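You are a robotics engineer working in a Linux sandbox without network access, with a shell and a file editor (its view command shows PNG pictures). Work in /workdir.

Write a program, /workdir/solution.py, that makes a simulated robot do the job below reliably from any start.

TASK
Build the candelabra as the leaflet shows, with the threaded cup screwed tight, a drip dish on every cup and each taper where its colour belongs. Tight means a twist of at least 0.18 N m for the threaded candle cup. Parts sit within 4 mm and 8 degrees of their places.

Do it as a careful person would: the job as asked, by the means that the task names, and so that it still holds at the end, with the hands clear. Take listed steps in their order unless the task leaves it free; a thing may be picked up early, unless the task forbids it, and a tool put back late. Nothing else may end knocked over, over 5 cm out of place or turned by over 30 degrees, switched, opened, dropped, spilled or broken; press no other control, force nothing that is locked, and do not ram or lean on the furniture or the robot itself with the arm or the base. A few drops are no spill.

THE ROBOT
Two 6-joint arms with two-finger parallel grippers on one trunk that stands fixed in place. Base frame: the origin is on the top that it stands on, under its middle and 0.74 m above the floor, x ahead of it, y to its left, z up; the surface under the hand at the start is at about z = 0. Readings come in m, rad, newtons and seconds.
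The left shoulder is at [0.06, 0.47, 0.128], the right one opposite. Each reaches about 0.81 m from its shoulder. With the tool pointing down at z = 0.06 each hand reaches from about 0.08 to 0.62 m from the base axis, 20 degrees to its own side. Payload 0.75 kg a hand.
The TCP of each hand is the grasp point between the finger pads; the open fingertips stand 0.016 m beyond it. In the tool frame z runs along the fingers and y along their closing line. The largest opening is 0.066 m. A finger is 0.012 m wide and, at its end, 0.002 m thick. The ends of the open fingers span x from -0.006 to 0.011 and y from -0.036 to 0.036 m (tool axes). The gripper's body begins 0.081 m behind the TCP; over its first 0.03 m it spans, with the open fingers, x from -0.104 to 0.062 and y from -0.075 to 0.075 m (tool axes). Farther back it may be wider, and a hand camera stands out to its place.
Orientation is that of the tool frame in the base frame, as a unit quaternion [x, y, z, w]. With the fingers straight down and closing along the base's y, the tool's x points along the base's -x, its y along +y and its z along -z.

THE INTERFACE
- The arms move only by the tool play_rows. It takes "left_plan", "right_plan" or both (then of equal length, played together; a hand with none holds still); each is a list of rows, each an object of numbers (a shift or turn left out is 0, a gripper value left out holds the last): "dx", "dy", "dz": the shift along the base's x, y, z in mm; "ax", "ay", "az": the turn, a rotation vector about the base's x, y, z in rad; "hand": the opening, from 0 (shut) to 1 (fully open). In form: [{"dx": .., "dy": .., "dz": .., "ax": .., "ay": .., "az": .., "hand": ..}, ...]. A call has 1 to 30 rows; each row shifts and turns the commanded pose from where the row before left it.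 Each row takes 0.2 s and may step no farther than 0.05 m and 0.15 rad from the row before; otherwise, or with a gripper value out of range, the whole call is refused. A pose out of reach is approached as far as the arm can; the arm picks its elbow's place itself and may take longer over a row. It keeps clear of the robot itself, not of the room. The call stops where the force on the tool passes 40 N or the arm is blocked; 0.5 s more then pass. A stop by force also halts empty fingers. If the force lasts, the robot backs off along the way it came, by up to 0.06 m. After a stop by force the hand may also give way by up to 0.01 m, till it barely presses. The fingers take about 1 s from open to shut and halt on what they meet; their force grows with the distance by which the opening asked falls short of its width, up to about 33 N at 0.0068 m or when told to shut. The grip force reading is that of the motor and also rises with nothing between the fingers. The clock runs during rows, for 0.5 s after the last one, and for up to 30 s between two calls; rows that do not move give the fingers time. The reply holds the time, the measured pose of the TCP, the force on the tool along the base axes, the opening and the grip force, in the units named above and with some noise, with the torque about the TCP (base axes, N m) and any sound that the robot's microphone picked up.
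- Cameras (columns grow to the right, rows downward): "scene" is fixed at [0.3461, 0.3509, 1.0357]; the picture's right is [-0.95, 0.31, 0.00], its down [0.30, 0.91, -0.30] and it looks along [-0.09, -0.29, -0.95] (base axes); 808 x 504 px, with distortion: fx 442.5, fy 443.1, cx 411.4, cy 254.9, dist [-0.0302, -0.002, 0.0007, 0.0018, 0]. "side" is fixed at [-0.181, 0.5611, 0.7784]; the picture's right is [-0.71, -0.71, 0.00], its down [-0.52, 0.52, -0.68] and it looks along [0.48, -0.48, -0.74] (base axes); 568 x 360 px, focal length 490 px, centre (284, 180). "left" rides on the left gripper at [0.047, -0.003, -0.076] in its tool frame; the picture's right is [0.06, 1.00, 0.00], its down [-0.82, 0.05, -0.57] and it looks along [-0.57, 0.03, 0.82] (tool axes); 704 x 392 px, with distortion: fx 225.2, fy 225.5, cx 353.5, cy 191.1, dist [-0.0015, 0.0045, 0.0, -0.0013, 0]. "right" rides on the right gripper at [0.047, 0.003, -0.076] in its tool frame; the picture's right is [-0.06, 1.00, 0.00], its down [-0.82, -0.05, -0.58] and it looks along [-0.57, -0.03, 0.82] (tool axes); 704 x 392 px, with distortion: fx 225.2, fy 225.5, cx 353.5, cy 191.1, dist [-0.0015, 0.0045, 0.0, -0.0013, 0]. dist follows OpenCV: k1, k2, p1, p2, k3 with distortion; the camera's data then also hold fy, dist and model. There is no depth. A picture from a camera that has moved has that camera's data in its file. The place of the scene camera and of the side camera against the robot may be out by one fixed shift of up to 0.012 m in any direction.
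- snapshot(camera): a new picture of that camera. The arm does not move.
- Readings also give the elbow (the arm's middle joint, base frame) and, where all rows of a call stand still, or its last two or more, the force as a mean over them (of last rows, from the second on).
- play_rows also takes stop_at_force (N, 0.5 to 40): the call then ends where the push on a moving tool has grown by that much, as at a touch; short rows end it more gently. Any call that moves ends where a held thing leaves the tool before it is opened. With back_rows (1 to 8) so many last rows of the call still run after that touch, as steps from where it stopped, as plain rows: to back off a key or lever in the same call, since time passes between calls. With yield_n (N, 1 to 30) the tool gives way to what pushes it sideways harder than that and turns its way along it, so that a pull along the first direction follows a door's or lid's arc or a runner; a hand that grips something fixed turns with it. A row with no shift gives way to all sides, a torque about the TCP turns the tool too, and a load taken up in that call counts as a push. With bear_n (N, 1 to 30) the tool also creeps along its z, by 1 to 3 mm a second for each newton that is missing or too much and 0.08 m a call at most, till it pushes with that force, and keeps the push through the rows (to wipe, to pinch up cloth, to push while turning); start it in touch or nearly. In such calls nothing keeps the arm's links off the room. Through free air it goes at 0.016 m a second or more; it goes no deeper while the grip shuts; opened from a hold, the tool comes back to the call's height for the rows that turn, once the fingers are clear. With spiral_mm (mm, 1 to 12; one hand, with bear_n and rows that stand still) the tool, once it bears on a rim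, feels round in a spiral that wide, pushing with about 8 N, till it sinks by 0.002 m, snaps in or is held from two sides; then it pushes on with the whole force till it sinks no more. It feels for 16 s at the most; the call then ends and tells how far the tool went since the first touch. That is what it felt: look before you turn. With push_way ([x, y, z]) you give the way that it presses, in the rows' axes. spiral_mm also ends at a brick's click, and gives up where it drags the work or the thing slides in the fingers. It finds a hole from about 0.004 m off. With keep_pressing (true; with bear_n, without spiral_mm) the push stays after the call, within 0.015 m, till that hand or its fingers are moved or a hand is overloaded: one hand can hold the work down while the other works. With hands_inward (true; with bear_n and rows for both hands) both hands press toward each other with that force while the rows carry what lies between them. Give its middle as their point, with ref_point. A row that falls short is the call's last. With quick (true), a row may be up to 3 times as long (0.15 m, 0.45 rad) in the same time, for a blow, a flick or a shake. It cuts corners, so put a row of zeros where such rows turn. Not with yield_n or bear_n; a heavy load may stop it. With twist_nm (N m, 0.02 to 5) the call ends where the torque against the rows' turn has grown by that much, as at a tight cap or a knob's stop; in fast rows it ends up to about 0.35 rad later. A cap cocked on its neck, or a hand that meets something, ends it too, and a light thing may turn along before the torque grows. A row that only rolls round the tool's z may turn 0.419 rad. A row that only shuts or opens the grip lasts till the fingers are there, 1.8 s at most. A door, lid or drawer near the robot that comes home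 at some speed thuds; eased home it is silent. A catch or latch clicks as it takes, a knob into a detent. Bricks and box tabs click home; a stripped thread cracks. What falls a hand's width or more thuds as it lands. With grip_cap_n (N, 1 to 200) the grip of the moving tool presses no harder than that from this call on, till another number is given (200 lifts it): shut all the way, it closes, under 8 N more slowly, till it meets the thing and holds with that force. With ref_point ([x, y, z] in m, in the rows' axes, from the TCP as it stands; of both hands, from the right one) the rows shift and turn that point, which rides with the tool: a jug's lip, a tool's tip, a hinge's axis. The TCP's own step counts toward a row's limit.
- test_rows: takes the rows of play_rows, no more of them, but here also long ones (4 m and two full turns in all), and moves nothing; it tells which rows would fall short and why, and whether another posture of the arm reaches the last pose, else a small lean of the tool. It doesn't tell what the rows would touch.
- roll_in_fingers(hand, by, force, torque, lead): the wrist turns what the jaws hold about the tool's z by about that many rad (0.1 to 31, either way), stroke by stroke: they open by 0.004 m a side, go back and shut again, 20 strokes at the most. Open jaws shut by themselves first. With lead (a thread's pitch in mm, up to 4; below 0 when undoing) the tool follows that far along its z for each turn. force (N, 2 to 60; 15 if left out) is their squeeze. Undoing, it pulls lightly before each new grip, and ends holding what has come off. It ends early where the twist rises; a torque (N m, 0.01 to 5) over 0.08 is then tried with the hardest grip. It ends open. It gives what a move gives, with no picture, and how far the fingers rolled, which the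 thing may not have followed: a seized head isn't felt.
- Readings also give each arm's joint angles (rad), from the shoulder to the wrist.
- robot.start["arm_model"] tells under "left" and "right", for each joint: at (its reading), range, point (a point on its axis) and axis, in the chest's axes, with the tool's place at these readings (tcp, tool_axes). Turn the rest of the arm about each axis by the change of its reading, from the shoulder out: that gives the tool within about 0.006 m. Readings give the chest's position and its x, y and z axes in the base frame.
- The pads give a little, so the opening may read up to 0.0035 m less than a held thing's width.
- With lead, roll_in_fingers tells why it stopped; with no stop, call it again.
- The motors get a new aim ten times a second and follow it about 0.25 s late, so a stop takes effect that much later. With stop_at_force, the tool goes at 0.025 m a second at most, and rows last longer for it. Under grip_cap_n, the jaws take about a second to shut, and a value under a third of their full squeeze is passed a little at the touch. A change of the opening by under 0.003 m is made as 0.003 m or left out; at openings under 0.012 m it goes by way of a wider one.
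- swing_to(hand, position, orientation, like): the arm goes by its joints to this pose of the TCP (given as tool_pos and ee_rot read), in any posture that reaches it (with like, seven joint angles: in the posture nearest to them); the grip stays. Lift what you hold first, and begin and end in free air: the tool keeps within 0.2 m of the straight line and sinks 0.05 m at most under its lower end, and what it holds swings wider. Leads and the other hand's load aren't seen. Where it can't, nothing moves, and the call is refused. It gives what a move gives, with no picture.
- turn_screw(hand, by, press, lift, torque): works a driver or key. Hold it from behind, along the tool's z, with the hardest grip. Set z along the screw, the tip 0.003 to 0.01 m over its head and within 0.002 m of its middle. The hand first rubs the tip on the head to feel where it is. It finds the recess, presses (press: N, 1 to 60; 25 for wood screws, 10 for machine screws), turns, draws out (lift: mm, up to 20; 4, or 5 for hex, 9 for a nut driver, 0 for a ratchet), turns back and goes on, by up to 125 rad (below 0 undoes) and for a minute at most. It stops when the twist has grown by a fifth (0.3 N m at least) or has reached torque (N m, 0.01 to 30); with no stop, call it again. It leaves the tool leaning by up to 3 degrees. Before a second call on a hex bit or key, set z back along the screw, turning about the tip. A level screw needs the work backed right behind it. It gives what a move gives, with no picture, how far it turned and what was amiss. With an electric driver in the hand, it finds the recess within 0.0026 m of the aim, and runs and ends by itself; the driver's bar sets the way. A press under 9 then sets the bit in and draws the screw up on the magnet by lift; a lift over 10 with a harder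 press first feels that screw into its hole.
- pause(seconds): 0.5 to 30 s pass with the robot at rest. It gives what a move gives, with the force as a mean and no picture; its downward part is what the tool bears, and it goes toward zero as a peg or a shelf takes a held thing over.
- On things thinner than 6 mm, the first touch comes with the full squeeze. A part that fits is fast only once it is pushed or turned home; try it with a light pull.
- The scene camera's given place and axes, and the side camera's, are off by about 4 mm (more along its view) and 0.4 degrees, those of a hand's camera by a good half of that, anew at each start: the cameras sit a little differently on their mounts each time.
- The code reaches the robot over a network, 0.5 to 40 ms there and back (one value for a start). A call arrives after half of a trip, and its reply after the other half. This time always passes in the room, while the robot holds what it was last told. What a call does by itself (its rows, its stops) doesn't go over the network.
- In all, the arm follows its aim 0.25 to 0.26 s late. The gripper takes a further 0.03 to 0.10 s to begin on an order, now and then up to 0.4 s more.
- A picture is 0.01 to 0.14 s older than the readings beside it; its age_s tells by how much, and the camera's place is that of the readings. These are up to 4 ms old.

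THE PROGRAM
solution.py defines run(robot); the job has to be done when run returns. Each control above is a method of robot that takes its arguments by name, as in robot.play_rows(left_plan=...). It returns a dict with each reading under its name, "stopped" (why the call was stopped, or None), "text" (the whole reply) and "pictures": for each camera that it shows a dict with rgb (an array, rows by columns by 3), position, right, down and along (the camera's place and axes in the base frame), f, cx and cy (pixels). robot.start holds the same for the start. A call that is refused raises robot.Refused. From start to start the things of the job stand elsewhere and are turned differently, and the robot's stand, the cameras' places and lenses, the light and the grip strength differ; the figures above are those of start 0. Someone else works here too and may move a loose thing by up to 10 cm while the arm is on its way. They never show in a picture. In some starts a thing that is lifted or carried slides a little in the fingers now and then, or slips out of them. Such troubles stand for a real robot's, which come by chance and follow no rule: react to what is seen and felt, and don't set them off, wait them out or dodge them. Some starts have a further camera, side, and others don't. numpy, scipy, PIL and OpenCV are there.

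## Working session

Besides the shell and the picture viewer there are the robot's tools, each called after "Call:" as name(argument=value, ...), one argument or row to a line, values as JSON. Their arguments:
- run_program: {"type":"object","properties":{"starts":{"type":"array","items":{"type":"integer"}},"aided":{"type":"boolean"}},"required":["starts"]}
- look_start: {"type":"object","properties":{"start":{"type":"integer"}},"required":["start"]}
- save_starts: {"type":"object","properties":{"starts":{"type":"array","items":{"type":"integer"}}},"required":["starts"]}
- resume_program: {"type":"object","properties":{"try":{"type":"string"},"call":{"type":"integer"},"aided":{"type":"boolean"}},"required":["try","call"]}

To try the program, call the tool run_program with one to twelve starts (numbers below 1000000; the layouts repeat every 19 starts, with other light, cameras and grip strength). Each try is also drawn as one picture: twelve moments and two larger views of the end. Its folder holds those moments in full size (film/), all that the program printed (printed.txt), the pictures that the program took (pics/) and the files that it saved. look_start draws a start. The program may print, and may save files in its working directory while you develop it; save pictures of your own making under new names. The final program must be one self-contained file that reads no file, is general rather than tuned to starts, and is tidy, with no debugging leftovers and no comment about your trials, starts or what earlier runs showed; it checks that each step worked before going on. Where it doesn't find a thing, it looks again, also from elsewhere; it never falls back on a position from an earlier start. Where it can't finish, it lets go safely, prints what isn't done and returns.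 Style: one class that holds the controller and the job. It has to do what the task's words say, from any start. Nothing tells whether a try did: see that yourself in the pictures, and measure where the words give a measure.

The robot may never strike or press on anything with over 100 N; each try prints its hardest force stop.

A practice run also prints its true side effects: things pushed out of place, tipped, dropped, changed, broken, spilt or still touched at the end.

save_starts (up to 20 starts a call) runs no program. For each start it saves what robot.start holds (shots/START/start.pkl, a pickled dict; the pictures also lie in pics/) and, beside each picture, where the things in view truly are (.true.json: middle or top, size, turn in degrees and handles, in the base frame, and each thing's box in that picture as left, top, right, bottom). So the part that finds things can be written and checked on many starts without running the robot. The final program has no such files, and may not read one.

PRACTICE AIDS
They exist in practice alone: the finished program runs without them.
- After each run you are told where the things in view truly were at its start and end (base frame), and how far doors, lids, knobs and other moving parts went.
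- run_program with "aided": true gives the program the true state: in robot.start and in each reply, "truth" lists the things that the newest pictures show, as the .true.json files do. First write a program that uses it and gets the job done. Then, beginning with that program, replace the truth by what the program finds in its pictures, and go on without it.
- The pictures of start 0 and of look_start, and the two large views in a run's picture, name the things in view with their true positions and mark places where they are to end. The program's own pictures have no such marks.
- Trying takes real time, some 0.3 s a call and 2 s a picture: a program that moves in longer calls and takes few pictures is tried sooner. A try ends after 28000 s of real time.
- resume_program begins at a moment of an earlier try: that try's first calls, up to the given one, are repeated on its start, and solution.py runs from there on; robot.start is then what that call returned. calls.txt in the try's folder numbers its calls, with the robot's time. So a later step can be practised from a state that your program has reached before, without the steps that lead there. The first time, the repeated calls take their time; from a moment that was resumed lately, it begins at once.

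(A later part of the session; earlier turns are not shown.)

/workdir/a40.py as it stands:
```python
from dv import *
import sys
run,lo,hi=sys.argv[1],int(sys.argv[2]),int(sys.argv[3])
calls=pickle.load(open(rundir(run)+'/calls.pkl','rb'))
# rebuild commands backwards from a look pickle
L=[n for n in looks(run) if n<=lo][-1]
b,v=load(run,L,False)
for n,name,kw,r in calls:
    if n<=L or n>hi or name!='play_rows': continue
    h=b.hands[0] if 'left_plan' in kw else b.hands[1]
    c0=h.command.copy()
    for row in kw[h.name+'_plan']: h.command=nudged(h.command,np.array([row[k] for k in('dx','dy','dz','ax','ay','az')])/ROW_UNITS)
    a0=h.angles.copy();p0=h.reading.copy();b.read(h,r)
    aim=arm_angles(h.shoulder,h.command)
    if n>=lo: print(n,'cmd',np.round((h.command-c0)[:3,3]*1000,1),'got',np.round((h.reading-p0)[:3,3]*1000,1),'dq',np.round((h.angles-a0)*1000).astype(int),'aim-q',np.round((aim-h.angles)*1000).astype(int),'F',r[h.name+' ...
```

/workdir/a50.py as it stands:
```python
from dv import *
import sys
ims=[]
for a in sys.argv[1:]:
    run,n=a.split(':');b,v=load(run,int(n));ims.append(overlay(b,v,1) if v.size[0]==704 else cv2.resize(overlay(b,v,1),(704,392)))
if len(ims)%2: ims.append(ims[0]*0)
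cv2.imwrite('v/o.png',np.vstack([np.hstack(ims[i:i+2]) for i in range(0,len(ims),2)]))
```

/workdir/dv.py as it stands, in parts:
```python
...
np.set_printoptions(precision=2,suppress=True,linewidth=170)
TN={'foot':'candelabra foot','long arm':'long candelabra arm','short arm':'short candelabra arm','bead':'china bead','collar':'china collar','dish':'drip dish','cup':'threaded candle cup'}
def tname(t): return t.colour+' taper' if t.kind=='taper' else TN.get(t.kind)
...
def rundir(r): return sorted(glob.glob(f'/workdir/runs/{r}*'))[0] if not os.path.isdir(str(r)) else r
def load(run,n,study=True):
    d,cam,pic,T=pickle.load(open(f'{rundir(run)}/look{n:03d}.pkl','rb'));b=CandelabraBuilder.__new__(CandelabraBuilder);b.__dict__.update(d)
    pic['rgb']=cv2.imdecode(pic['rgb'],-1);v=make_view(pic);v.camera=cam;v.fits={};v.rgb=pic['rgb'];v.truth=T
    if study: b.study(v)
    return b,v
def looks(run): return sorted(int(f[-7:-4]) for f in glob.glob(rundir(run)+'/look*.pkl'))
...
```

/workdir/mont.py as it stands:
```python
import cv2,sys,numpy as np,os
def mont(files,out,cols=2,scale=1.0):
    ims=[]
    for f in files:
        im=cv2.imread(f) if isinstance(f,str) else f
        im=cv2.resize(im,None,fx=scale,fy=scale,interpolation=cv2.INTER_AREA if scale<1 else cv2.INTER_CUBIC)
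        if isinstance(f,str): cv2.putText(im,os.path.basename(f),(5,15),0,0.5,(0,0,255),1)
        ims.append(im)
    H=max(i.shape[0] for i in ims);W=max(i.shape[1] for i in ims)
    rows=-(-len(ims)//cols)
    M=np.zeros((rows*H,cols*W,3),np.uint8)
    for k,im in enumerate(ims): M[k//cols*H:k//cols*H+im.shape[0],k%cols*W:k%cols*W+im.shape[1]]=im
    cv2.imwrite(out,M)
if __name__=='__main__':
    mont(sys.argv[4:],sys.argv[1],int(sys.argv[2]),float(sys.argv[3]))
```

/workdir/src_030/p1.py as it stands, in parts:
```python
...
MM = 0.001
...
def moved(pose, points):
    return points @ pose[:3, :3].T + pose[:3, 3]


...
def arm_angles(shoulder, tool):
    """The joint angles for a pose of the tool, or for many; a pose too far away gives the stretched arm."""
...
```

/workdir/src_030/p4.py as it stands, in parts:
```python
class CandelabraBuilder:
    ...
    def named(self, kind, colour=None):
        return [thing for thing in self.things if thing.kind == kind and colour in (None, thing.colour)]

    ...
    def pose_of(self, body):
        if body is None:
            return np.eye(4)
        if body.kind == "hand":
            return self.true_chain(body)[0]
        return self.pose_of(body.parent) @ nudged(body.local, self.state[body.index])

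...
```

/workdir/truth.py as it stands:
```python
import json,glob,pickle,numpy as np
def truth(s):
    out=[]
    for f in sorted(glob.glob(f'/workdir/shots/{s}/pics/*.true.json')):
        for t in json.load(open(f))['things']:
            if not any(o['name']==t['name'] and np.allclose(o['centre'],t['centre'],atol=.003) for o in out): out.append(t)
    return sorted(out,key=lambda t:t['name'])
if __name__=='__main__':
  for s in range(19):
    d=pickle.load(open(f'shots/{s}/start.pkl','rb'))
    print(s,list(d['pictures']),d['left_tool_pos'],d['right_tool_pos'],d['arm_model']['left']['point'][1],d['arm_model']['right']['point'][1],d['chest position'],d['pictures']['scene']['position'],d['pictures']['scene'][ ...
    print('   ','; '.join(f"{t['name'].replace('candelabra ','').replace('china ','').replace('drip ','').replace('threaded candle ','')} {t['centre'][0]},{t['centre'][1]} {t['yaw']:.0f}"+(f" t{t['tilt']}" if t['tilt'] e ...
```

```bash
cd /workdir && python a40.py 030_start2 226 260 | cut -c1-150; python a40.py 030_start2 286 301 | cut -c1-150; python a50.py 030_start2:177 030_start2:236 030_start2:255 030_start2:285 030_start2:294 030_start2:302
```

```text
226 cmd [-0.   0.3 -5. ] got [-0.8  0.8 -5.9] dq [ -1  -2  23   2 -16  -2] aim-q [-23 -59  66  34 -54 -24] F [6.0, -10.2, 2.2]
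227 cmd [ 0.4 -0.2 -5. ] got [ 0.4 -0.3 -4.5] dq [  1  -1  16   0 -18   0] aim-q [-23 -57  66  34 -53 -24] F [6.4, -10.3, 1.7]
228 cmd [ 0.2 -0.  -5. ] got [ 0.5 -0.8 -2.6] dq [  0  -2  12   1 -17   1] aim-q [-22 -55  70  33 -52 -25] F [6.7, -11.3, 4.3]
229 cmd [-0.1  0.5 -3.4] got [-0.1  0.1  0. ] dq [  0  -6  10   0 -11   2] aim-q [-22 -51  74  33 -53 -26] F [5.1, -10.3, 5.1]
231 cmd [0. 0. 0.] got [-0.1  0.1  0. ] dq [ 0  0  1  1  0 -1] aim-q [-22 -50  74  32 -53 -25] F [5.5, -9.5, 1.3]
232 cmd [ 0.  -0.1 -0.5] got [ 0.1 -0.6  0.6] dq [ -23   10  -17   53   18 2572] aim-q [  1 -60  92 -20 -72  19] F [5.3, -10.5, 0.2]
233 cmd [0. 0. 0.] got [-0.2  1.2 -0.3] dq [-2 -1  2  8  3  6] aim-q [  4 -59  89 -28 -75  13] F [2.2, -6.0, 0.8]
234 cmd [0. 0. 0.] got [-0.6  0.5 -5.4] dq [   18   -24    54   -45   -58 -3799] aim-q [-15 -35  35  17 -17 -18] F [4.7, -9.3, 3.0]
235 cmd [0. 0. 0.] got [-0.7  1.8  3.5] dq [  -18     0   -11    42    21 -1551] aim-q [  3 -35  46 -26 -38   1] F [-0.9, 2.5, -4.3]
237 cmd [ 1.8 -2.7  2.2] got [ 1.7 -2.5 12.4] dq [  1  -1 -39   1  22  -6] aim-q [  3 -23  61 -26 -47   8] F [2.4, -4.4, 2.7]
238 cmd [ 0.5 -0.9 -6.3] got [ 2.   0.1 -5.6] dq [  4   0  19   0 -22   3] aim-q [  0 -19  58 -26 -45   5] F [1.5, -3.3, 2.4]
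239 cmd [-0.8 -1.  -2.7] got [-1.7 -1.3 -1.8] dq [-5  0  6  1 -7 -5] aim-q [  2 -18  58 -27 -46   7] F [2.2, -2.8, 3.8]
240 cmd [0. 0. 0.] got [-0.3 -0.3 -1.5] dq [-1  0  5  0 -6 -2] aim-q [  3 -18  53 -28 -40   9] F [3.3, -3.0, 8.9]
241 cmd [ 0.1 -0.1 -0.8] got [ 1.2  1.9 -0.8] dq [  22   19  -29  -42   40 3868] aim-q [-19 -36  84  14 -83  -4] F [0.6, 4.2, -0.9]
242 cmd [ 0.  -0.  -0.3] got [-0.6 -1.6 -0.5] dq [ -18    4   -3   36   -1 1522] aim-q [ -1 -40  88 -22 -83  16] F [3.9, -5.8, 8.4]
243 cmd [0. 0. 0.] got [-0.6 -0.2 -0.4] dq [-2  0  1  2 -1  6] aim-q [  1 -40  87 -24 -82  10] F [2.2, -4.1, 2.0]
244 cmd [0. 0. 0.] got [ 4.4 -0.1 -2. ] dq [   21   -22    42   -31   -60 -3821] aim-q [-20 -18  45   7 -22 -25] F [5.8, -6.2, 8.0]
245 cmd [0. 0. 0.] got [-5.7  1.1  1.7] dq [  -25    -3    -1    35    19 -1571] aim-q [  5 -15  46 -28 -41   4] F [-2.0, 4.0, -2.5]
247 cmd [ 1.5 -0.8  0.8] got [ 2.4 -1.1  8.4] dq [  3   0 -27   1  16   2] aim-q [  4 -10  63 -29 -51   4] F [-0.5, -0.1, 1.7]
248 cmd [-0.2 -0.2 -4.6] got [-0.1  0.1 -6.5] dq [  0   1  19  -1 -17  -1] aim-q [  3 -11  58 -28 -49   5] F [0.9, -3.1, 2.8]
249 cmd [0. 0. 0.] got [-1.1 -0.4  0.1] dq [-1  0  0 -4  1  0] aim-q [  4 -10  58 -24 -50   5] F [-1.9, 3.3, 4.5]
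250 cmd [ 0.1 -0.1 -0.8] got [ 1.9  2.  -1.4] dq [  22   24  -35  -39   47 3866] aim-q [-18 -34  95  15 -99  -8] F [-3.0, 6.6, 0.4]
251 cmd [ 0.  -0.  -0.3] got [-0.6 -1.6 -0.5] dq [ -17   -1    4   34  -10 1519] aim-q [ -1 -33  91 -19 -90  14] F [1.0, -2.8, 11.2]
252 cmd [0. 0. 0.] got [ 0.3 -0.1 -3. ] dq [ -3   0  10   7 -10  12] aim-q [  1 -33  81 -26 -79   2] F [2.2, -3.8, 3.4]
253 cmd [0. 0. 0.] got [  3.4  -0.7 -13.1] dq [   21    -1    46   -36   -58 -3831] aim-q [-20 -32  36  10 -21 -27] F [3.7, -4.3, -0.8]
254 cmd [0. 0. 0.] got [-4.7  0.2  5.7] dq [  -24    -5   -10    36    21 -1572] aim-q [  4 -26  46 -26 -43   1] F [-1.0, 3.3, -4.2]
256 cmd [0.4 0.2 7.6] got [ 2.6 -0.9 15.6] dq [  4  -1 -50  -1  39   2] aim-q [  1 -26  72 -25 -56   1] F [3.2, -4.8, 3.6]
257 cmd [-1.6  0.9 -3.2] got [-1.4  1.  -7.9] dq [ -2   0  26   0 -17  -2] aim-q [  0 -31  64 -25 -52   0] F [4.9, -7.6, 7.7]
258 cmd [-0.6  0.1  1.9] got [-1.7  0.1 -0.2] dq [-3 -1  2 -1  3 -3] aim-q [  2 -32  59 -24 -49   3] F [4.0, -5.9, 2.4]
259 cmd [0. 0. 0.] got [-2.6 -2.  -0.8] dq [-7  0  3  1 -6 -3] aim-q [  9 -32  56 -25 -44   6] F [3.5, -9.7, 1.5]
260 cmd [0. 0. 0.] got [1.  0.6 0. ] dq [ 2 -1  1  2 -1  2] aim-q [  7 -32  55 -27 -43   4] F [3.7, -7.2, 2.8]
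286 cmd [-0.9 -0.3  3.9] got [ 1.6 -0.6  7.6] dq [  3  -1 -24   0  15   2] aim-q [  0 -32  71 -25 -55  -1] F [3.3, -6.3, 2.9]
287 cmd [-1.9  0.  -1.1] got [-2.3 -0.6 -2.9] dq [-6  0  9  2 -5 -4] aim-q [  2 -36  71 -27 -55  -1] F [4.1, -6.8, 4.0]
288 cmd [0. 0. 0.] got [-0.5 -0.4 -0.3] dq [-2  0  0  2 -1 -1] aim-q [  4 -36  70 -29 -54   1] F [3.1, -6.4, 0.5]
289 cmd [ 0.  -0.  -0.8] got [1.3 1.5 0.5] dq [  19   21  -35  -37   42 3852] aim-q [-15 -57 108   8 -99   6] F [1.1, 0.8, 0.1]
290 cmd [ 0.  -0.  -0.3] got [-0.3 -1.4  0.3] dq [ -16    0    0   32   -6 1532] aim-q [  0 -56 109 -24 -94  16] F [5.2, -8.0, 5.5]
291 cmd [0. 0. 0.] got [-0.3 -0.1  0.1] dq [-1 -1  1  0 -1  5] aim-q [  1 -55 108 -24 -93  12] F [0.4, -1.6, -0.3]
292 cmd [0. 0. 0.] got [-0.1 -1.  -5.9] dq [   13   -15    43   -33   -49 -3833] aim-q [-12 -40  65  10 -45  -5] F [4.8, -10.0, 3.8]
293 cmd [0. 0. 0.] got [-1.   1.9  4.5] dq [  -16    -5    -7    37    16 -1546] aim-q [  4 -36  72 -28 -60   1] F [-1.5, 3.9, -4.7]
295 cmd [0. 0. 0.] got [ 0.  -0.1  0.4] dq [ 0  0 -1  0  0 -3] aim-q [  4 -35  72 -27 -61   5] F [1.8, -1.3, -0.1]
296 cmd [ 0.  -0.  -0.8] got [3.  2.4 0.8] dq [  23   18  -32  -35   39 3844] aim-q [ -19  -54  107    8 -102   13] F [1.9, -0.5, -0.4]
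297 cmd [ 0.  -0.  -0.3] got [ 1.6 -5.   1.3] dq [ -18    5  -12   40  -13 1536] aim-q [ -1 -59 120 -32 -90  18] F [-0.6, 3.0, -5.0]
298 cmd [0. 0. 0.] got [8.4 4.1 0.8] dq [13  0 -2 16  0 -3] aim-q [-14 -59 122 -47 -90  21] F [4.5, 3.5, -2.4]
300 cmd [0. 0. 0.] got [-1.6  2.3 12. ] dq [    0   -21    -7    -1    11 -3837] aim-q [-51 -21 107  42 -72 -24] F [-2.2, 2.4, 4.9]
301 cmd [0. 0. 0.] got [-4.7 -2.8 -2.1] dq [   -9     1     6    -5    -6 -1545] aim-q [-14 -10  80 -18 -45   8] F [-6.2, 6.6, -2.1]
```

View /workdir/v/o.png

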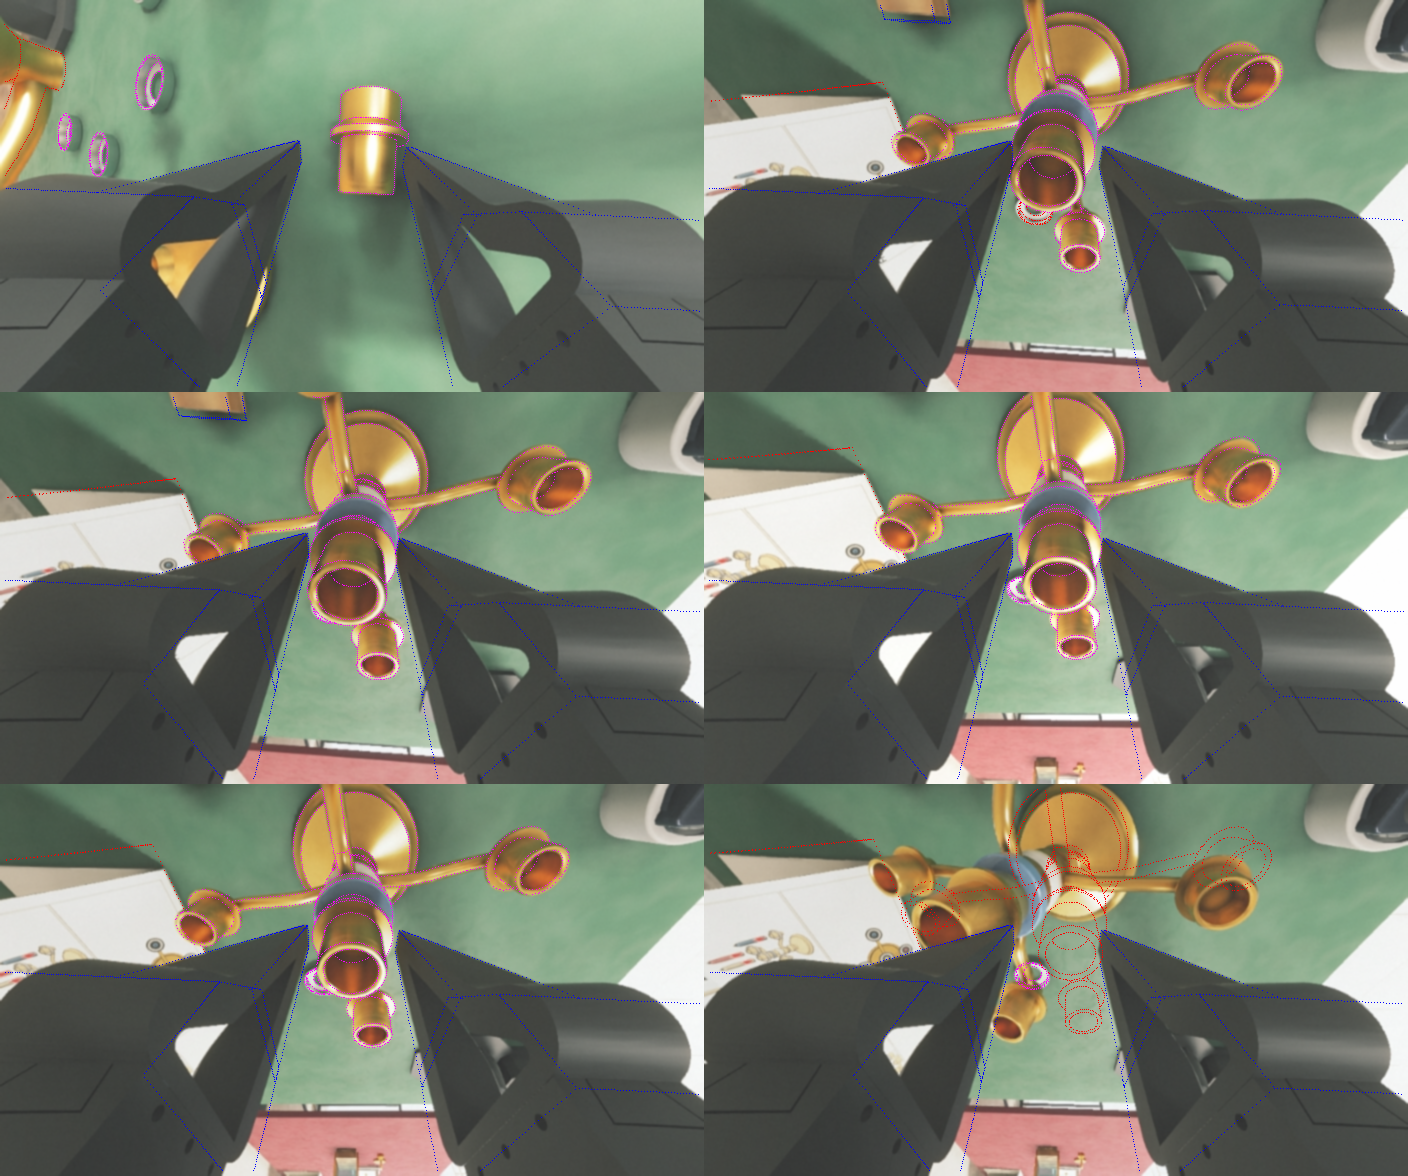

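```bash
cd /workdir && cat > a55.py <<'E'
from dv import *
import sys
run,lo,hi=sys.argv[1],int(sys.argv[2]),int(sys.argv[3])
calls=pickle.load(open(rundir(run)+'/calls.pkl','rb'))
print([(n,name,r.get('stopped')) for n,name,kw,r in calls if name not in('play_rows','snapshot')], [n for n,name,kw,r in calls if 'out of reach' in r.get('text','')])
for n in looks(run):
    if lo<=n<=hi:
        d,cam,pic,T=pickle.load(open(f'{rundir(run)}/look{n:03d}.pkl','rb'));h=cam.parent
        if h: print(n,h.name,h.command_known,'aim-q',np.round((arm_angles(h.shoulder,h.command)-h.angles)*1000).astype(int),'bias',np.round(h.bias*1000).astype(int),'q',h.angles)
E
python a55.py 030_start2 160 350
```

```text
[(1, 'swing_to', None), (3, 'swing_to', None), (182, 'swing_to', None), (299, 'swing_to', None), (332, 'swing_to', None), (340, 'swing_to', None)] []
160 left True aim-q [ -1 -28 -18   1   4   0] bias [-4  6 -3  2  0 -3] q [-0.12 -0.01  2.13  0.25  0.82 -1.06]
162 left True aim-q [ -1  -1 -14  -2   1   3] bias [ 2  0  3  1 -3  0] q [-1.06  0.2   1.38 -0.09  1.3   0.28]
164 left True aim-q [ 2 -2  0  0 -2  2] bias [ 5 -2 -1  3  2 -1] q [-1.06  0.21  1.46 -0.09  1.21  0.29]
166 left True aim-q [ 1 -3  0  1 -4 -3] bias [ 5 -2 -1  3  2 -1] q [-1.06  0.21  1.47 -0.09  1.2   0.3 ]
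170 left True aim-q [ 2 -2  2  0 -7  1] bias [ 5 -2 -1  3  2 -1] q [-1.06  0.22  1.5  -0.09  1.16  0.3 ]
173 left True aim-q [  4  -5 -10  -2   6   4] bias [ 7 -5  7 -4  2  7] q [-1.06  0.21  1.31 -0.08  1.36  0.27]
175 left True aim-q [10  3 -1 -5  1  1] bias [ 7 -1 -2  0  5  4] q [-0.75 -0.02  2.34 -0.94  1.   -0.34]
177 left True aim-q [ 3  7 -4 -2  1  5] bias [ 0  4 -6  2  5  2] q [-0.74  0.09  2.39 -1.02  0.91 -0.19]
184 left True aim-q [-2  4 -2  1 -1  0] bias [ 1  1 -3  1  3  3] q [-0.75 -0.03  2.34 -0.93  0.99 -0.35]
186 left True aim-q [-1  3  1 -3 -2  4] bias [2 0 0 1 2 1] q [-0.76  0.09  2.37 -1.02  0.9  -0.19]
193 left True aim-q [-18  -5   8   0 -23  23] bias [-15  26  21   0 -27  26] q [-0.77 -0.01  2.31 -0.95  0.97 -0.32]
196 left True aim-q [ 10   0  47 -30 -52  67] bias [  7  -1  40 -24 -40  40] q [ 0.09  0.27  1.92 -0.92  1.41  2.13]
204 left True aim-q [  8 -34  40 -25 -46  53] bias [  5   6  40 -25 -40  40] q [ 0.09  0.27  1.97 -0.95  1.35  2.16]
206 left True aim-q [-21 -37  40  38 -51 -32] bias [-18   1  40  36 -40 -29] q [-0.35  0.09  1.83 -0.04  1.16 -0.08]
209 left True aim-q [-13   9  40  38 -52 -30] bias [-16   8  39  36 -40 -27] q [-0.36  0.16  1.95  0.    1.   -0.11]
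216 left True aim-q [-19 -33  26  38 -31 -34] bias [-16   5  40  36 -35 -31] q [-0.37  0.11  1.88 -0.    1.11 -0.11]
218 left True aim-q [-23 -37  85  32 -64 -10] bias [-20 -35  40  29 -40  -7] q [-1.08  0.45  0.89 -0.03  1.8   0.08]
220 left True aim-q [-25 -71  84  35 -61 -16] bias [-22 -23  40  33 -40 -13] q [-1.09  0.37  1.03 -0.01  1.67  0.08]
225 left True aim-q [-25 -59  70  35 -53 -25] bias [-22 -23  40  33 -40 -13] q [-1.09  0.33  1.16 -0.01  1.56  0.08]
230 left True aim-q [-22 -51  74  33 -53 -26] bias [-22 -23  40  33 -40 -13] q [-1.09  0.32  1.22 -0.    1.5   0.08]
236 left True aim-q [  3 -35  46 -26 -38   1] bias [-22 -23  40  33 -40 -13] q [-1.12  0.31  1.25  0.05  1.48 -2.69]
246 left True aim-q [  5 -15  46 -28 -41   4] bias [-22 -23  40  33 -40 -13] q [-1.12  0.3   1.25  0.06  1.47 -2.69]
255 left True aim-q [  4 -26  46 -26 -43   1] bias [-22 -23  40  33 -40 -13] q [-1.12  0.32  1.26  0.06  1.46 -2.7 ]
263 left True aim-q [-11 -21  71  14 -39  -7] bias [-14 -19  40  16 -40 -10] q [-1.09  0.45  0.76 -0.01  1.88 -0.99]
266 left True aim-q [-12   4  47  16 -24 -16] bias [-15   6  40  14 -28 -13] q [-1.09  0.39  1.05  0.01  1.67 -0.99]
275 left True aim-q [  2 -14  62 -25 -51  -3] bias [-14   8  40  13 -30 -15] q [-1.12  0.41  1.09  0.04  1.63 -2.7 ]
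285 left True aim-q [  5 -33  60 -26 -53   3] bias [-14   8  40  13 -30 -15] q [-1.11  0.41  1.11  0.04  1.64 -2.7 ]
294 left True aim-q [  4 -36  72 -28 -60   1] bias [-14   8  40  13 -30 -15] q [-1.12  0.41  1.1   0.05  1.65 -2.69]
302 left True aim-q [ 9 -6 -7  7 -6 -3] bias [0 0 0 0 0 0] q [-1.11  0.41  1.05  0.06  1.68 -2.7 ]
304 left True aim-q [  0   4 -30   6  15   5] bias [  0   6 -14   3  11   2] q [-1.11  0.45  0.81  0.06  1.87 -2.69]
310 left True aim-q [ 0 -5 -8 -5 -9  7] bias [ 3 -7  9 -2 -5  4] q [-0.95 -0.12  1.79 -0.23  1.01  0.43]
312 left True aim-q [ -3   0 -17   2  -6  -4] bias [ 0 -1  1  0 -2 -1] q [-1.01 -0.03  1.73 -0.2   0.97  0.37]
316 right True aim-q [  5  -3 -14  -8  -1  12] bias [ 2  0  4 -6 -5  9] q [ 1.12  0.35  1.2   0.16  1.16 -0.31]
321 left True aim-q [ -1   9 -37   0  10  10] bias [  2  11 -21  -3   6   7] q [-1.11  0.37  0.96  0.01  1.78  1.23]
324 left True aim-q [ -2 -42   6  -2  -2  -1] bias [ 1  5  5 -4  2  2] q [-1.11  0.36  1.11  0.01  1.64  1.24]
334 left True aim-q [  0 -25  -7  -1  -1  -7] bias [0 0 0 0 0 0] q [-1.12  0.35  1.19  0.01  1.57  1.16]
339 left False aim-q [  1  12 -10   0   9   9] bias [ 1 14  6  0  5  6] q [-1.12  0.37  0.92  0.01  1.79  1.38]
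342 left True aim-q [ -2 -32   2  -6  -8  -9] bias [-5  3  2 -3 -4 -6] q [-0.61  0.02  2.07 -0.27  0.86  1.03]
344 left True aim-q [ -3   1   3  -4 -11   2] bias [ 0 -1  2 -1 -7 -1] q [-0.62  0.11  2.14 -0.31  0.73  1.07]
348 left True aim-q [  0 -31 -17  -5   2  -4] bias [-3  4 -2 -6 -2 -1] q [-0.61  0.02  2.08 -0.27  0.85  1.02]
350 left True aim-q [ -3  -4 -13   0   0  -4] bias [ 0 -2  4 -2 -4 -1] q [-0.88  0.37  1.26 -0.09  1.22  0.27]
```

```bash
cd /workdir && python a40.py 030_start2 187 195 | cut -c1-150; python - <<'E'
from dv import *
calls=pickle.load(open(rundir('030_start2')+'/calls.pkl','rb'))
for n,name,kw,r in calls:
    if 187<=n<=192: print(n,name,r['stopped'],repr(r['text'][:r['text'].index('time_s')]),r['left_tool_pos'],r['left_ee_rot'],r['left_finger_gap'],len(kw['left_plan']),{k:v for k,v in kw.items() if k!='left_plan'})
b,v=load('030_start2',186);h=b.hands[0];c=b.named('cup')[0]
print(b.pose_of(c),b.pose_of(h),[t for t in v.truth if 'threaded' in t['name']])
print(b.attempt, b.state[h.index]*1000)
for y in (23.5,-23.5):
  print(moved(b.attempt,np.array([[-1.8,y,16],[8.1,y,16],[20.3,y,-44]])*MM)*1000)
print(set(r['text'][:r['text'].index('time_s')][:60] for n,name,kw,r in calls if 'time_s' in r['text']))
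E
```

```text
187 cmd [  1.6   1.8 -21.5] got [  1.3   1.4 -16.6] dq [ 12  55  16 -56 -26  77] aim-q [ -2  18   2  -8 -13  18] F [-2.0, 10.6, 23.3]
188 cmd [-3.3 -0.9 -4.9] got [ 0.1 -0.1 -0.1] dq [ 1  0  1 -4 -1  3] aim-q [-16  32   2  -9 -22  30] F [1.7, 19.2, 34.6]
189 cmd [ 1.8 -3.5 -2.6] got [0.1 0.  0.2] dq [ 0  0 -2  5  2 -6] aim-q [-23  46  -9 -15 -34  47] F [-5.8, 11.7, 11.9]
190 cmd [-5.2  3.2 -6.3] got [-0.2 -0.2  0. ] dq [-1  0  0  0  0  8] aim-q [-30  56   6 -21 -45  53] F [2.1, 12.9, 21.1]
191 cmd [0. 0. 0.] got [-1.3 -0.9 -4.9] dq [-10  12   3  -9 -18  19] aim-q [-20  45   3 -12 -27  34] F [-0.6, 2.0, 4.2]
192 cmd [  4.9 -11.3  75.9] got [ 2.8 -9.4 62.7] dq [ -12 -167  -73  126  115 -230] aim-q [-18  -5   8   0 -23  23] F [-0.1, -0.9, -5.8]
194 cmd [217.9 167.5  28.7] got [216.4 164.6  36.4] dq [ 814  231 -357   37  419 2301] aim-q [  8  -6  47 -24 -51  55] F [-6.0, -1.0, -1.8]
195 cmd [12.3 13.1 -7.2] got [11.5 13.  -5.8] dq [ 38  42 -32  -2  15 154] aim-q [ 10   0  47 -30 -52  67] F [-6.2, -0.2, -0.7]
187 play_rows None '' [0.1809, 0.1758, 0.0227] [-0.096, 0.927, -0.266, -0.248] 0.0473 3 {}
188 play_rows None '' [0.181, 0.1757, 0.0226] [-0.097, 0.926, -0.267, -0.247] 0.0473 2 {}
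189 play_rows None '' [0.1811, 0.1757, 0.0228] [-0.097, 0.927, -0.266, -0.248] 0.0475 2 {}
190 play_rows None '' [0.1809, 0.1755, 0.0228] [-0.093, 0.927, -0.267, -0.247] 0.0475 2 {}
191 play_rows None '' [0.1796, 0.1746, 0.0179] [-0.088, 0.929, -0.265, -0.243] 0.0263 1 {'grip_cap_n': 20}
192 play_rows None '' [0.1824, 0.1652, 0.0806] [-0.083, 0.927, -0.277, -0.239] 0.0263 7 {}
[[-0.26 -0.    0.97  0.14]
 [ 0.96 -0.03  0.26  0.17]
 [ 0.02  1.    0.01  0.02]
 [ 0.    0.    0.    1.  ]] [[-0.87 -0.22 -0.44  0.17]
 [ 0.05  0.85 -0.52  0.18]
 [ 0.49 -0.48 -0.73  0.04]
 [ 0.    0.    0.    1.  ]] [{'name': 'threaded candle cup', 'centre': [0.164, 0.172, 0.019], 'size': [0.038, 0.038, 0.046], 'yaw': -75.0, 'tilt': 90, 'foot_top_z': [-0.004, 0.041]}]
[[-0.87 -0.23 -0.44  0.17]
 [ 0.05  0.85 -0.52  0.18]
 [ 0.5  -0.48 -0.73  0.02]
 [ 0.    0.    0.    1.  ]] [-0.14  0.02  5.07  3.27 33.59 84.78  0.12  0.75 -2.37  2.94  0.48  0.24  1.07  1.    1.06  0.8   0.54 -0.97  1.24  0.68  1.63  0.99  3.61  0.5   1.66  0.21 -0.32  0.49]
[[162.98 192.67  -2.35]
 [154.39 193.14   2.56]
 [170.44 225.17  52.21]]
[[173.6  152.72  20.  ]
 [165.01 153.18  24.91]
 [181.06 185.21  74.56]]
{''}
```

```bash
cd /workdir && for s in 3 12; do grep -E 'centre|stroke|accept' runs/030_start$s/log.txt | head -40 | cut -c1-70 | awk '!s[$0]++' ; done; python a40.py 030_start12 196 246 | cut -c1-140; cat m25.py
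```

```text
224 379s stroke 0 0 2.71 5.50 26.30
228 390s centre [2.388, -3.304, 0.46]
229 392s centre [-1.012, -2.09, -8.53]
230 393s centre [0.491, -0.1, -3.963]
234 405s stroke 1 0 8.08 4.20 27.30
238 416s centre [1.335, 0.505, 1.292]
241 426s stroke 2 0 13.47 3.46 26.30
245 437s centre [1.143, -0.504, 3.209]
246 438s centre [-0.923, -0.385, -3.866]
247 440s centre [-0.326, 0.181, 1.259]
250 450s stroke 3 0 18.85 2.41 27.40
254 461s centre [0.73, 1.124, -0.186]
257 472s stroke 4 0 24.25 1.48 26.00
261 482s centre [1.513, 0.809, -0.963]
262 484s centre [-0.126, 0.119, -1.592]
263 486s centre [-0.426, -0.482, 0.632]
265 491s accept stopped in row 13 (left hand): the torque grew by the 
265 491s stroke 5 1 25.72 0.26 27.40
269 493s centre [0.463, -0.854, 2.721]
270 495s centre [-1.452, -0.572, -1.265]
272 498s accept stopped in row 5 (left hand): the torque grew by the a
272 498s stroke 6 2 25.77 -0.55 26.50
193 296s stroke 0 0 2.60 5.50 27.20
197 307s centre [1.521, -1.848, -0.824]
198 309s centre [0.069, -1.574, -5.131]
199 310s centre [-0.113, -0.691, -2.899]
203 322s stroke 1 0 7.98 4.51 26.00
207 333s centre [0.759, -0.016, -1.137]
210 344s stroke 2 0 13.37 3.43 27.10
214 354s centre [0.973, -0.397, -2.035]
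215 356s centre [-1.024, -0.214, -1.763]
216 357s centre [-0.459, 0.558, -0.528]
219 368s stroke 3 0 18.76 2.35 26.00
223 378s centre [1.075, 0.226, -1.772]
224 380s centre [-0.635, -0.546, -3.628]
225 382s centre [0.078, -0.331, 1.926]
229 394s stroke 4 0 24.12 1.06 26.60
233 404s centre [1.021, 1.074, 0.69]
235 409s accept stopped in row 13 (left hand): the torque grew by the 
235 409s stroke 5 1 25.60 0.03 26.20
239 412s centre [2.036, 0.462, -0.119]
240 414s centre [-0.462, -0.783, -2.218]
241 415s centre [-0.334, -0.4, -2.556]
244 424s accept stopped in row 13 (left hand): the torque grew by the 
244 424s stroke 6 2 25.82 -0.59 26.20
1351 1777s accept out of reach
RESUME=('/workdir/runs/018_start12/look181.pkl',181)
def upgrade(b):
    b.setbacks,b.attempt=[],None
    for h in b.hands: h.headings=np.zeros(6);h.bias=np.zeros(6);h.command_known=False
    for s in b.steps: s.short=(8 if s.kind=='cup' else 4.5)*MM
def tr(b,h,label,snap=True):
    T=''
    if snap:
        v=b.view_of(h.camera)
        T=[(t['centre'],t['tilt'],t['yaw']) for t in TAP.last['truth'] if 'threaded' in t['name'] or 'foot' in t['name']]
    r=[c[3] for c in TAP.calls if c[1]!='snapshot'];r=r[-1] if r else TAP.start
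    b.note(label,T,np.round(b.pose_of(h)[:3,3]*1000,1),'roll %.3f lag %.0f gap %.1f'%(h.angles[5],1000*difference(h.command,h.reading)[5],h.gap*1000),r.get(h.name+'_wrist_force'),r.get(h.name+'_ft_torque'),r.get('stopped'),r.get('heard'))
def rolls(b,h,angle,step,**o):
    n=int(abs(angle)/step)+1;a=angle/n;ax=h.command[:3,2]
    rows=[dict(zip(("dx","dy","dz","ax","ay","az"),map(float,np.r_[ax*a*0.2*(angle>0),ax*a])))]*n
    r=b.robot.play_rows(**{h.name+'_plan':rows},**o)
    if b.accept(h,r): h.command=h.command@shift(0,0,angle*0.2*MM*(angle>0))@turn(0,0,angle);return True
    return False
def AGAIN(b):
    upgrade(b);h=b.hands[0];step=b.steps[4];cup=b.part_in(h)
    b.play(h,[shift(0,0,25*MM)@h.command]);b.fix_command(h)
    place=inverse(b.pose_of(b.post))@b.pose_of(cup);place=shift(0,0,70*MM)@turn(0,0,np.arctan2(place[1,0],place[0,0]))
    def tighten(h,step):
        tr(b,h,'at thread');grasp,h.grasp=h.grasp,None
        for k in range(8):
            ok=rolls(b,h,2.7-h.angles[5],0.3 if k<4 else 0.2,twist_nm=0.12);tr(b,h,'stroke')
            if not ok: break
            b.set_opening(h,40);rolls(b,h,-2.7-h.angles[5],0.4);tr(b,h,'back');b.set_opening(h,0,10);tr(b,h,'shut',False)
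        b.set_opening(h,0,200)
        if h.angles[5]>2: b.set_opening(h,40);rolls(b,h,-2,0.4);b.set_opening(h,0,200)
        for k in range(16):
            rolls(b,h,0.029,0.03);tr(b,h,'slow')
        raise SystemError
    b.tighten=tighten
    d=b.dump;b.dump=lambda:{k:v for k,v in d().items() if k not in('tighten','dump')}
    b.seat(h,step,place)Traceback (most recent call last):
  File "/workdir/a40.py", line 7, in <module>
    b,v=load(run,L,False)
        ~~~~^^^^^^^^^^^^^
  File "/workdir/dv.py", line 21, in load
    d,cam,pic,T=pickle.load(open(f'{rundir(run)}/look{n:03d}.pkl','rb'));b=CandelabraBuilder.__new__(CandelabraBuilder);b.__dict__.update(d)
                            ~~~~^^^^^^^^^^^^^^^^^^^^^^^^^^^^^^^^^^^^^^^
FileNotFoundError: [Errno 2] No such file or directory: '/workdir/runs/030_start12/look194.pkl'
```

```bash
cd /workdir && cat > a56.py <<'E'
from dv import *
import sys
for a in sys.argv[1:]:
    run,lo,hi=a.split(':');calls=pickle.load(open(rundir(run)+'/calls.pkl','rb'))
    for n,name,kw,r in calls:
        if int(lo)<=n<=int(hi) and name=='play_rows' and ('twist_nm' in kw):
            h='left' if 'left_plan' in kw else 'right'
            R=Rotation.from_quat(r[h+'_ee_rot']).as_matrix()
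            print(run[4:],n,len(kw[h+'_plan']),'roll',r[h+'_joint angles'][6],'tz %.2f'%(R[:,2]@r[h+'_ft_torque']),r[h+'_ft_torque'],r[h+'_wrist_force'],r[h+'_finger_gap'],r[h+'_gripper_force'],str(r['stopped'])[:45],r.get('heard'))
E
python a56.py 030_start2:200:340 030_start3:200:280 030_start12:180:250
```

```text
start2 232 21 roll -2.656 tz -0.10 [-0.2, 0.29, 0.07] [5.3, -10.5, 0.2] 0.0263 26.6 None None
start2 241 30 roll -1.171 tz -0.07 [-0.15, 0.09, 0.06] [0.6, 4.2, -0.9] 0.0275 27.4 None None
start2 242 12 roll -2.695 tz -0.06 [-0.11, 0.47, 0.02] [3.9, -5.8, 8.4] 0.0274 26.4 None None
start2 250 30 roll -1.173 tz -0.06 [-0.09, 0.15, 0.04] [-3.0, 6.6, 0.4] 0.0275 26.5 None None
start2 251 12 roll -2.691 tz -0.07 [-0.11, 0.46, 0.03] [1.0, -2.8, 11.2] 0.0274 27.5 None None
start2 271 29 roll -2.676 tz -0.04 [-0.03, 0.42, 0.06] [2.3, -0.2, 11.8] 0.0274 26.6 None None
start2 280 30 roll -1.161 tz -0.05 [-0.51, -0.28, 0.05] [-5.6, 9.2, -6.5] 0.0275 27.2 None None
start2 281 12 roll -2.688 tz -0.02 [0.08, 0.25, 0.03] [2.1, -6.5, 5.2] 0.0272 27.2 None None
start2 289 30 roll -1.152 tz -0.01 [-0.15, -0.2, 0.0] [1.1, 0.8, 0.1] 0.0265 26.8 None None
start2 290 12 roll -2.684 tz -0.05 [-0.08, 0.27, 0.06] [5.2, -8.0, 5.5] 0.0265 26.4 None None
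start2 296 30 roll -1.15 tz -0.11 [-0.08, -0.19, 0.1] [1.9, -0.5, -0.4] 0.0265 27.3 None None
start2 297 12 roll -2.688 tz 0.04 [0.03, 0.06, -0.04] [-0.6, 3.0, -5.0] 0.0 18.5 stopped in row 12 (left hand): the held thing None
start2 330 12 roll -1.365 tz 0.28 [-0.11, -0.01, -0.28] [-1.6, 0.4, -5.5] 0.0263 26.8 stopped in row 3 (left hand): the torque grew None
start2 336 28 roll -1.391 tz 0.01 [-0.41, -0.15, -0.02] [-2.8, 4.4, -0.2] 0.0263 26.8 stopped in row 14 (left hand): the torque gre None
start3 224 21 roll -2.688 tz -0.03 [-0.03, 0.09, 0.03] [3.3, -5.6, -2.1] 0.0263 28.6 None None
start3 233 30 roll -1.148 tz -0.06 [0.57, 0.42, 0.06] [1.5, -0.9, 7.4] 0.0274 28.9 None None
start3 234 12 roll -2.69 tz -0.05 [-0.16, 0.07, 0.04] [-0.3, 4.4, -0.9] 0.0273 29.4 None None
start3 240 30 roll -1.141 tz -0.05 [0.41, 0.5, 0.04] [1.9, 0.6, 5.6] 0.0263 28.9 None None
start3 241 12 roll -2.688 tz -0.06 [0.03, -0.03, 0.06] [0.3, 0.5, 0.8] 0.0263 28.8 None None
start3 249 30 roll -1.145 tz -0.07 [0.44, 0.4, 0.07] [0.9, 1.6, 6.8] 0.0274 29.0 None None
start3 250 12 roll -2.688 tz -0.03 [-0.22, -0.06, 0.03] [-2.6, 6.7, 0.2] 0.0274 28.5 None None
start3 256 30 roll -1.147 tz -0.05 [0.41, 0.49, 0.04] [0.0, 4.3, 0.9] 0.0262 29.5 None None
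start3 257 12 roll -2.7 tz -0.03 [0.13, -0.04, 0.04] [-0.2, 1.5, -0.5] 0.026 29.2 None None
start3 265 30 roll 1.225 tz 0.23 [0.01, -0.14, -0.22] [-2.5, 3.7, -7.0] 0.0274 29.4 stopped in row 13 (left hand): the torque gre None
start3 272 28 roll 1.388 tz 0.05 [0.08, -0.13, -0.04] [-3.3, 4.5, -0.6] 0.0265 28.7 stopped in row 5 (left hand): the torque grew None
start12 193 21 roll -2.69 tz -0.03 [-0.2, 0.07, 0.03] [5.4, -6.4, -4.7] 0.0272 32.1 None None
start12 202 30 roll -1.148 tz -0.06 [-0.22, 0.15, 0.05] [-4.9, 8.0, -4.4] 0.026 33.2 None None
start12 203 12 roll -2.69 tz -0.04 [-0.13, 0.0, 0.04] [0.4, 0.6, -0.9] 0.026 32.5 None None
start12 209 30 roll -1.147 tz -0.08 [-0.1, 0.2, 0.07] [-4.4, 5.7, -2.2] 0.0272 32.9 None None
start12 210 12 roll -2.693 tz -0.06 [0.15, 0.08, 0.05] [2.9, -2.5, 2.0] 0.0271 33.2 None None
start12 218 30 roll -1.15 tz -0.04 [0.31, 0.45, 0.0] [6.5, -5.6, 10.1] 0.026 33.1 None None
start12 219 12 roll -2.691 tz -0.08 [0.1, 0.11, 0.07] [3.5, -1.9, 0.0] 0.026 33.1 None None
start12 228 30 roll -1.145 tz -0.06 [0.35, 0.49, 0.02] [3.5, -0.6, 2.8] 0.0271 33.0 None None
start12 229 12 roll -2.679 tz -0.02 [-0.01, 0.13, 0.01] [0.0, 1.8, -0.4] 0.0266 32.5 None None
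start12 235 30 roll 1.213 tz 0.30 [0.13, -0.01, -0.3] [-1.0, 0.7, 0.0] 0.0262 33.2 stopped in row 13 (left hand): the torque gre None
start12 244 28 roll 1.208 tz 0.04 [-0.01, -0.04, -0.04] [-2.8, 4.2, -0.8] 0.0262 32.7 stopped in row 13 (left hand): the torque gre None
```

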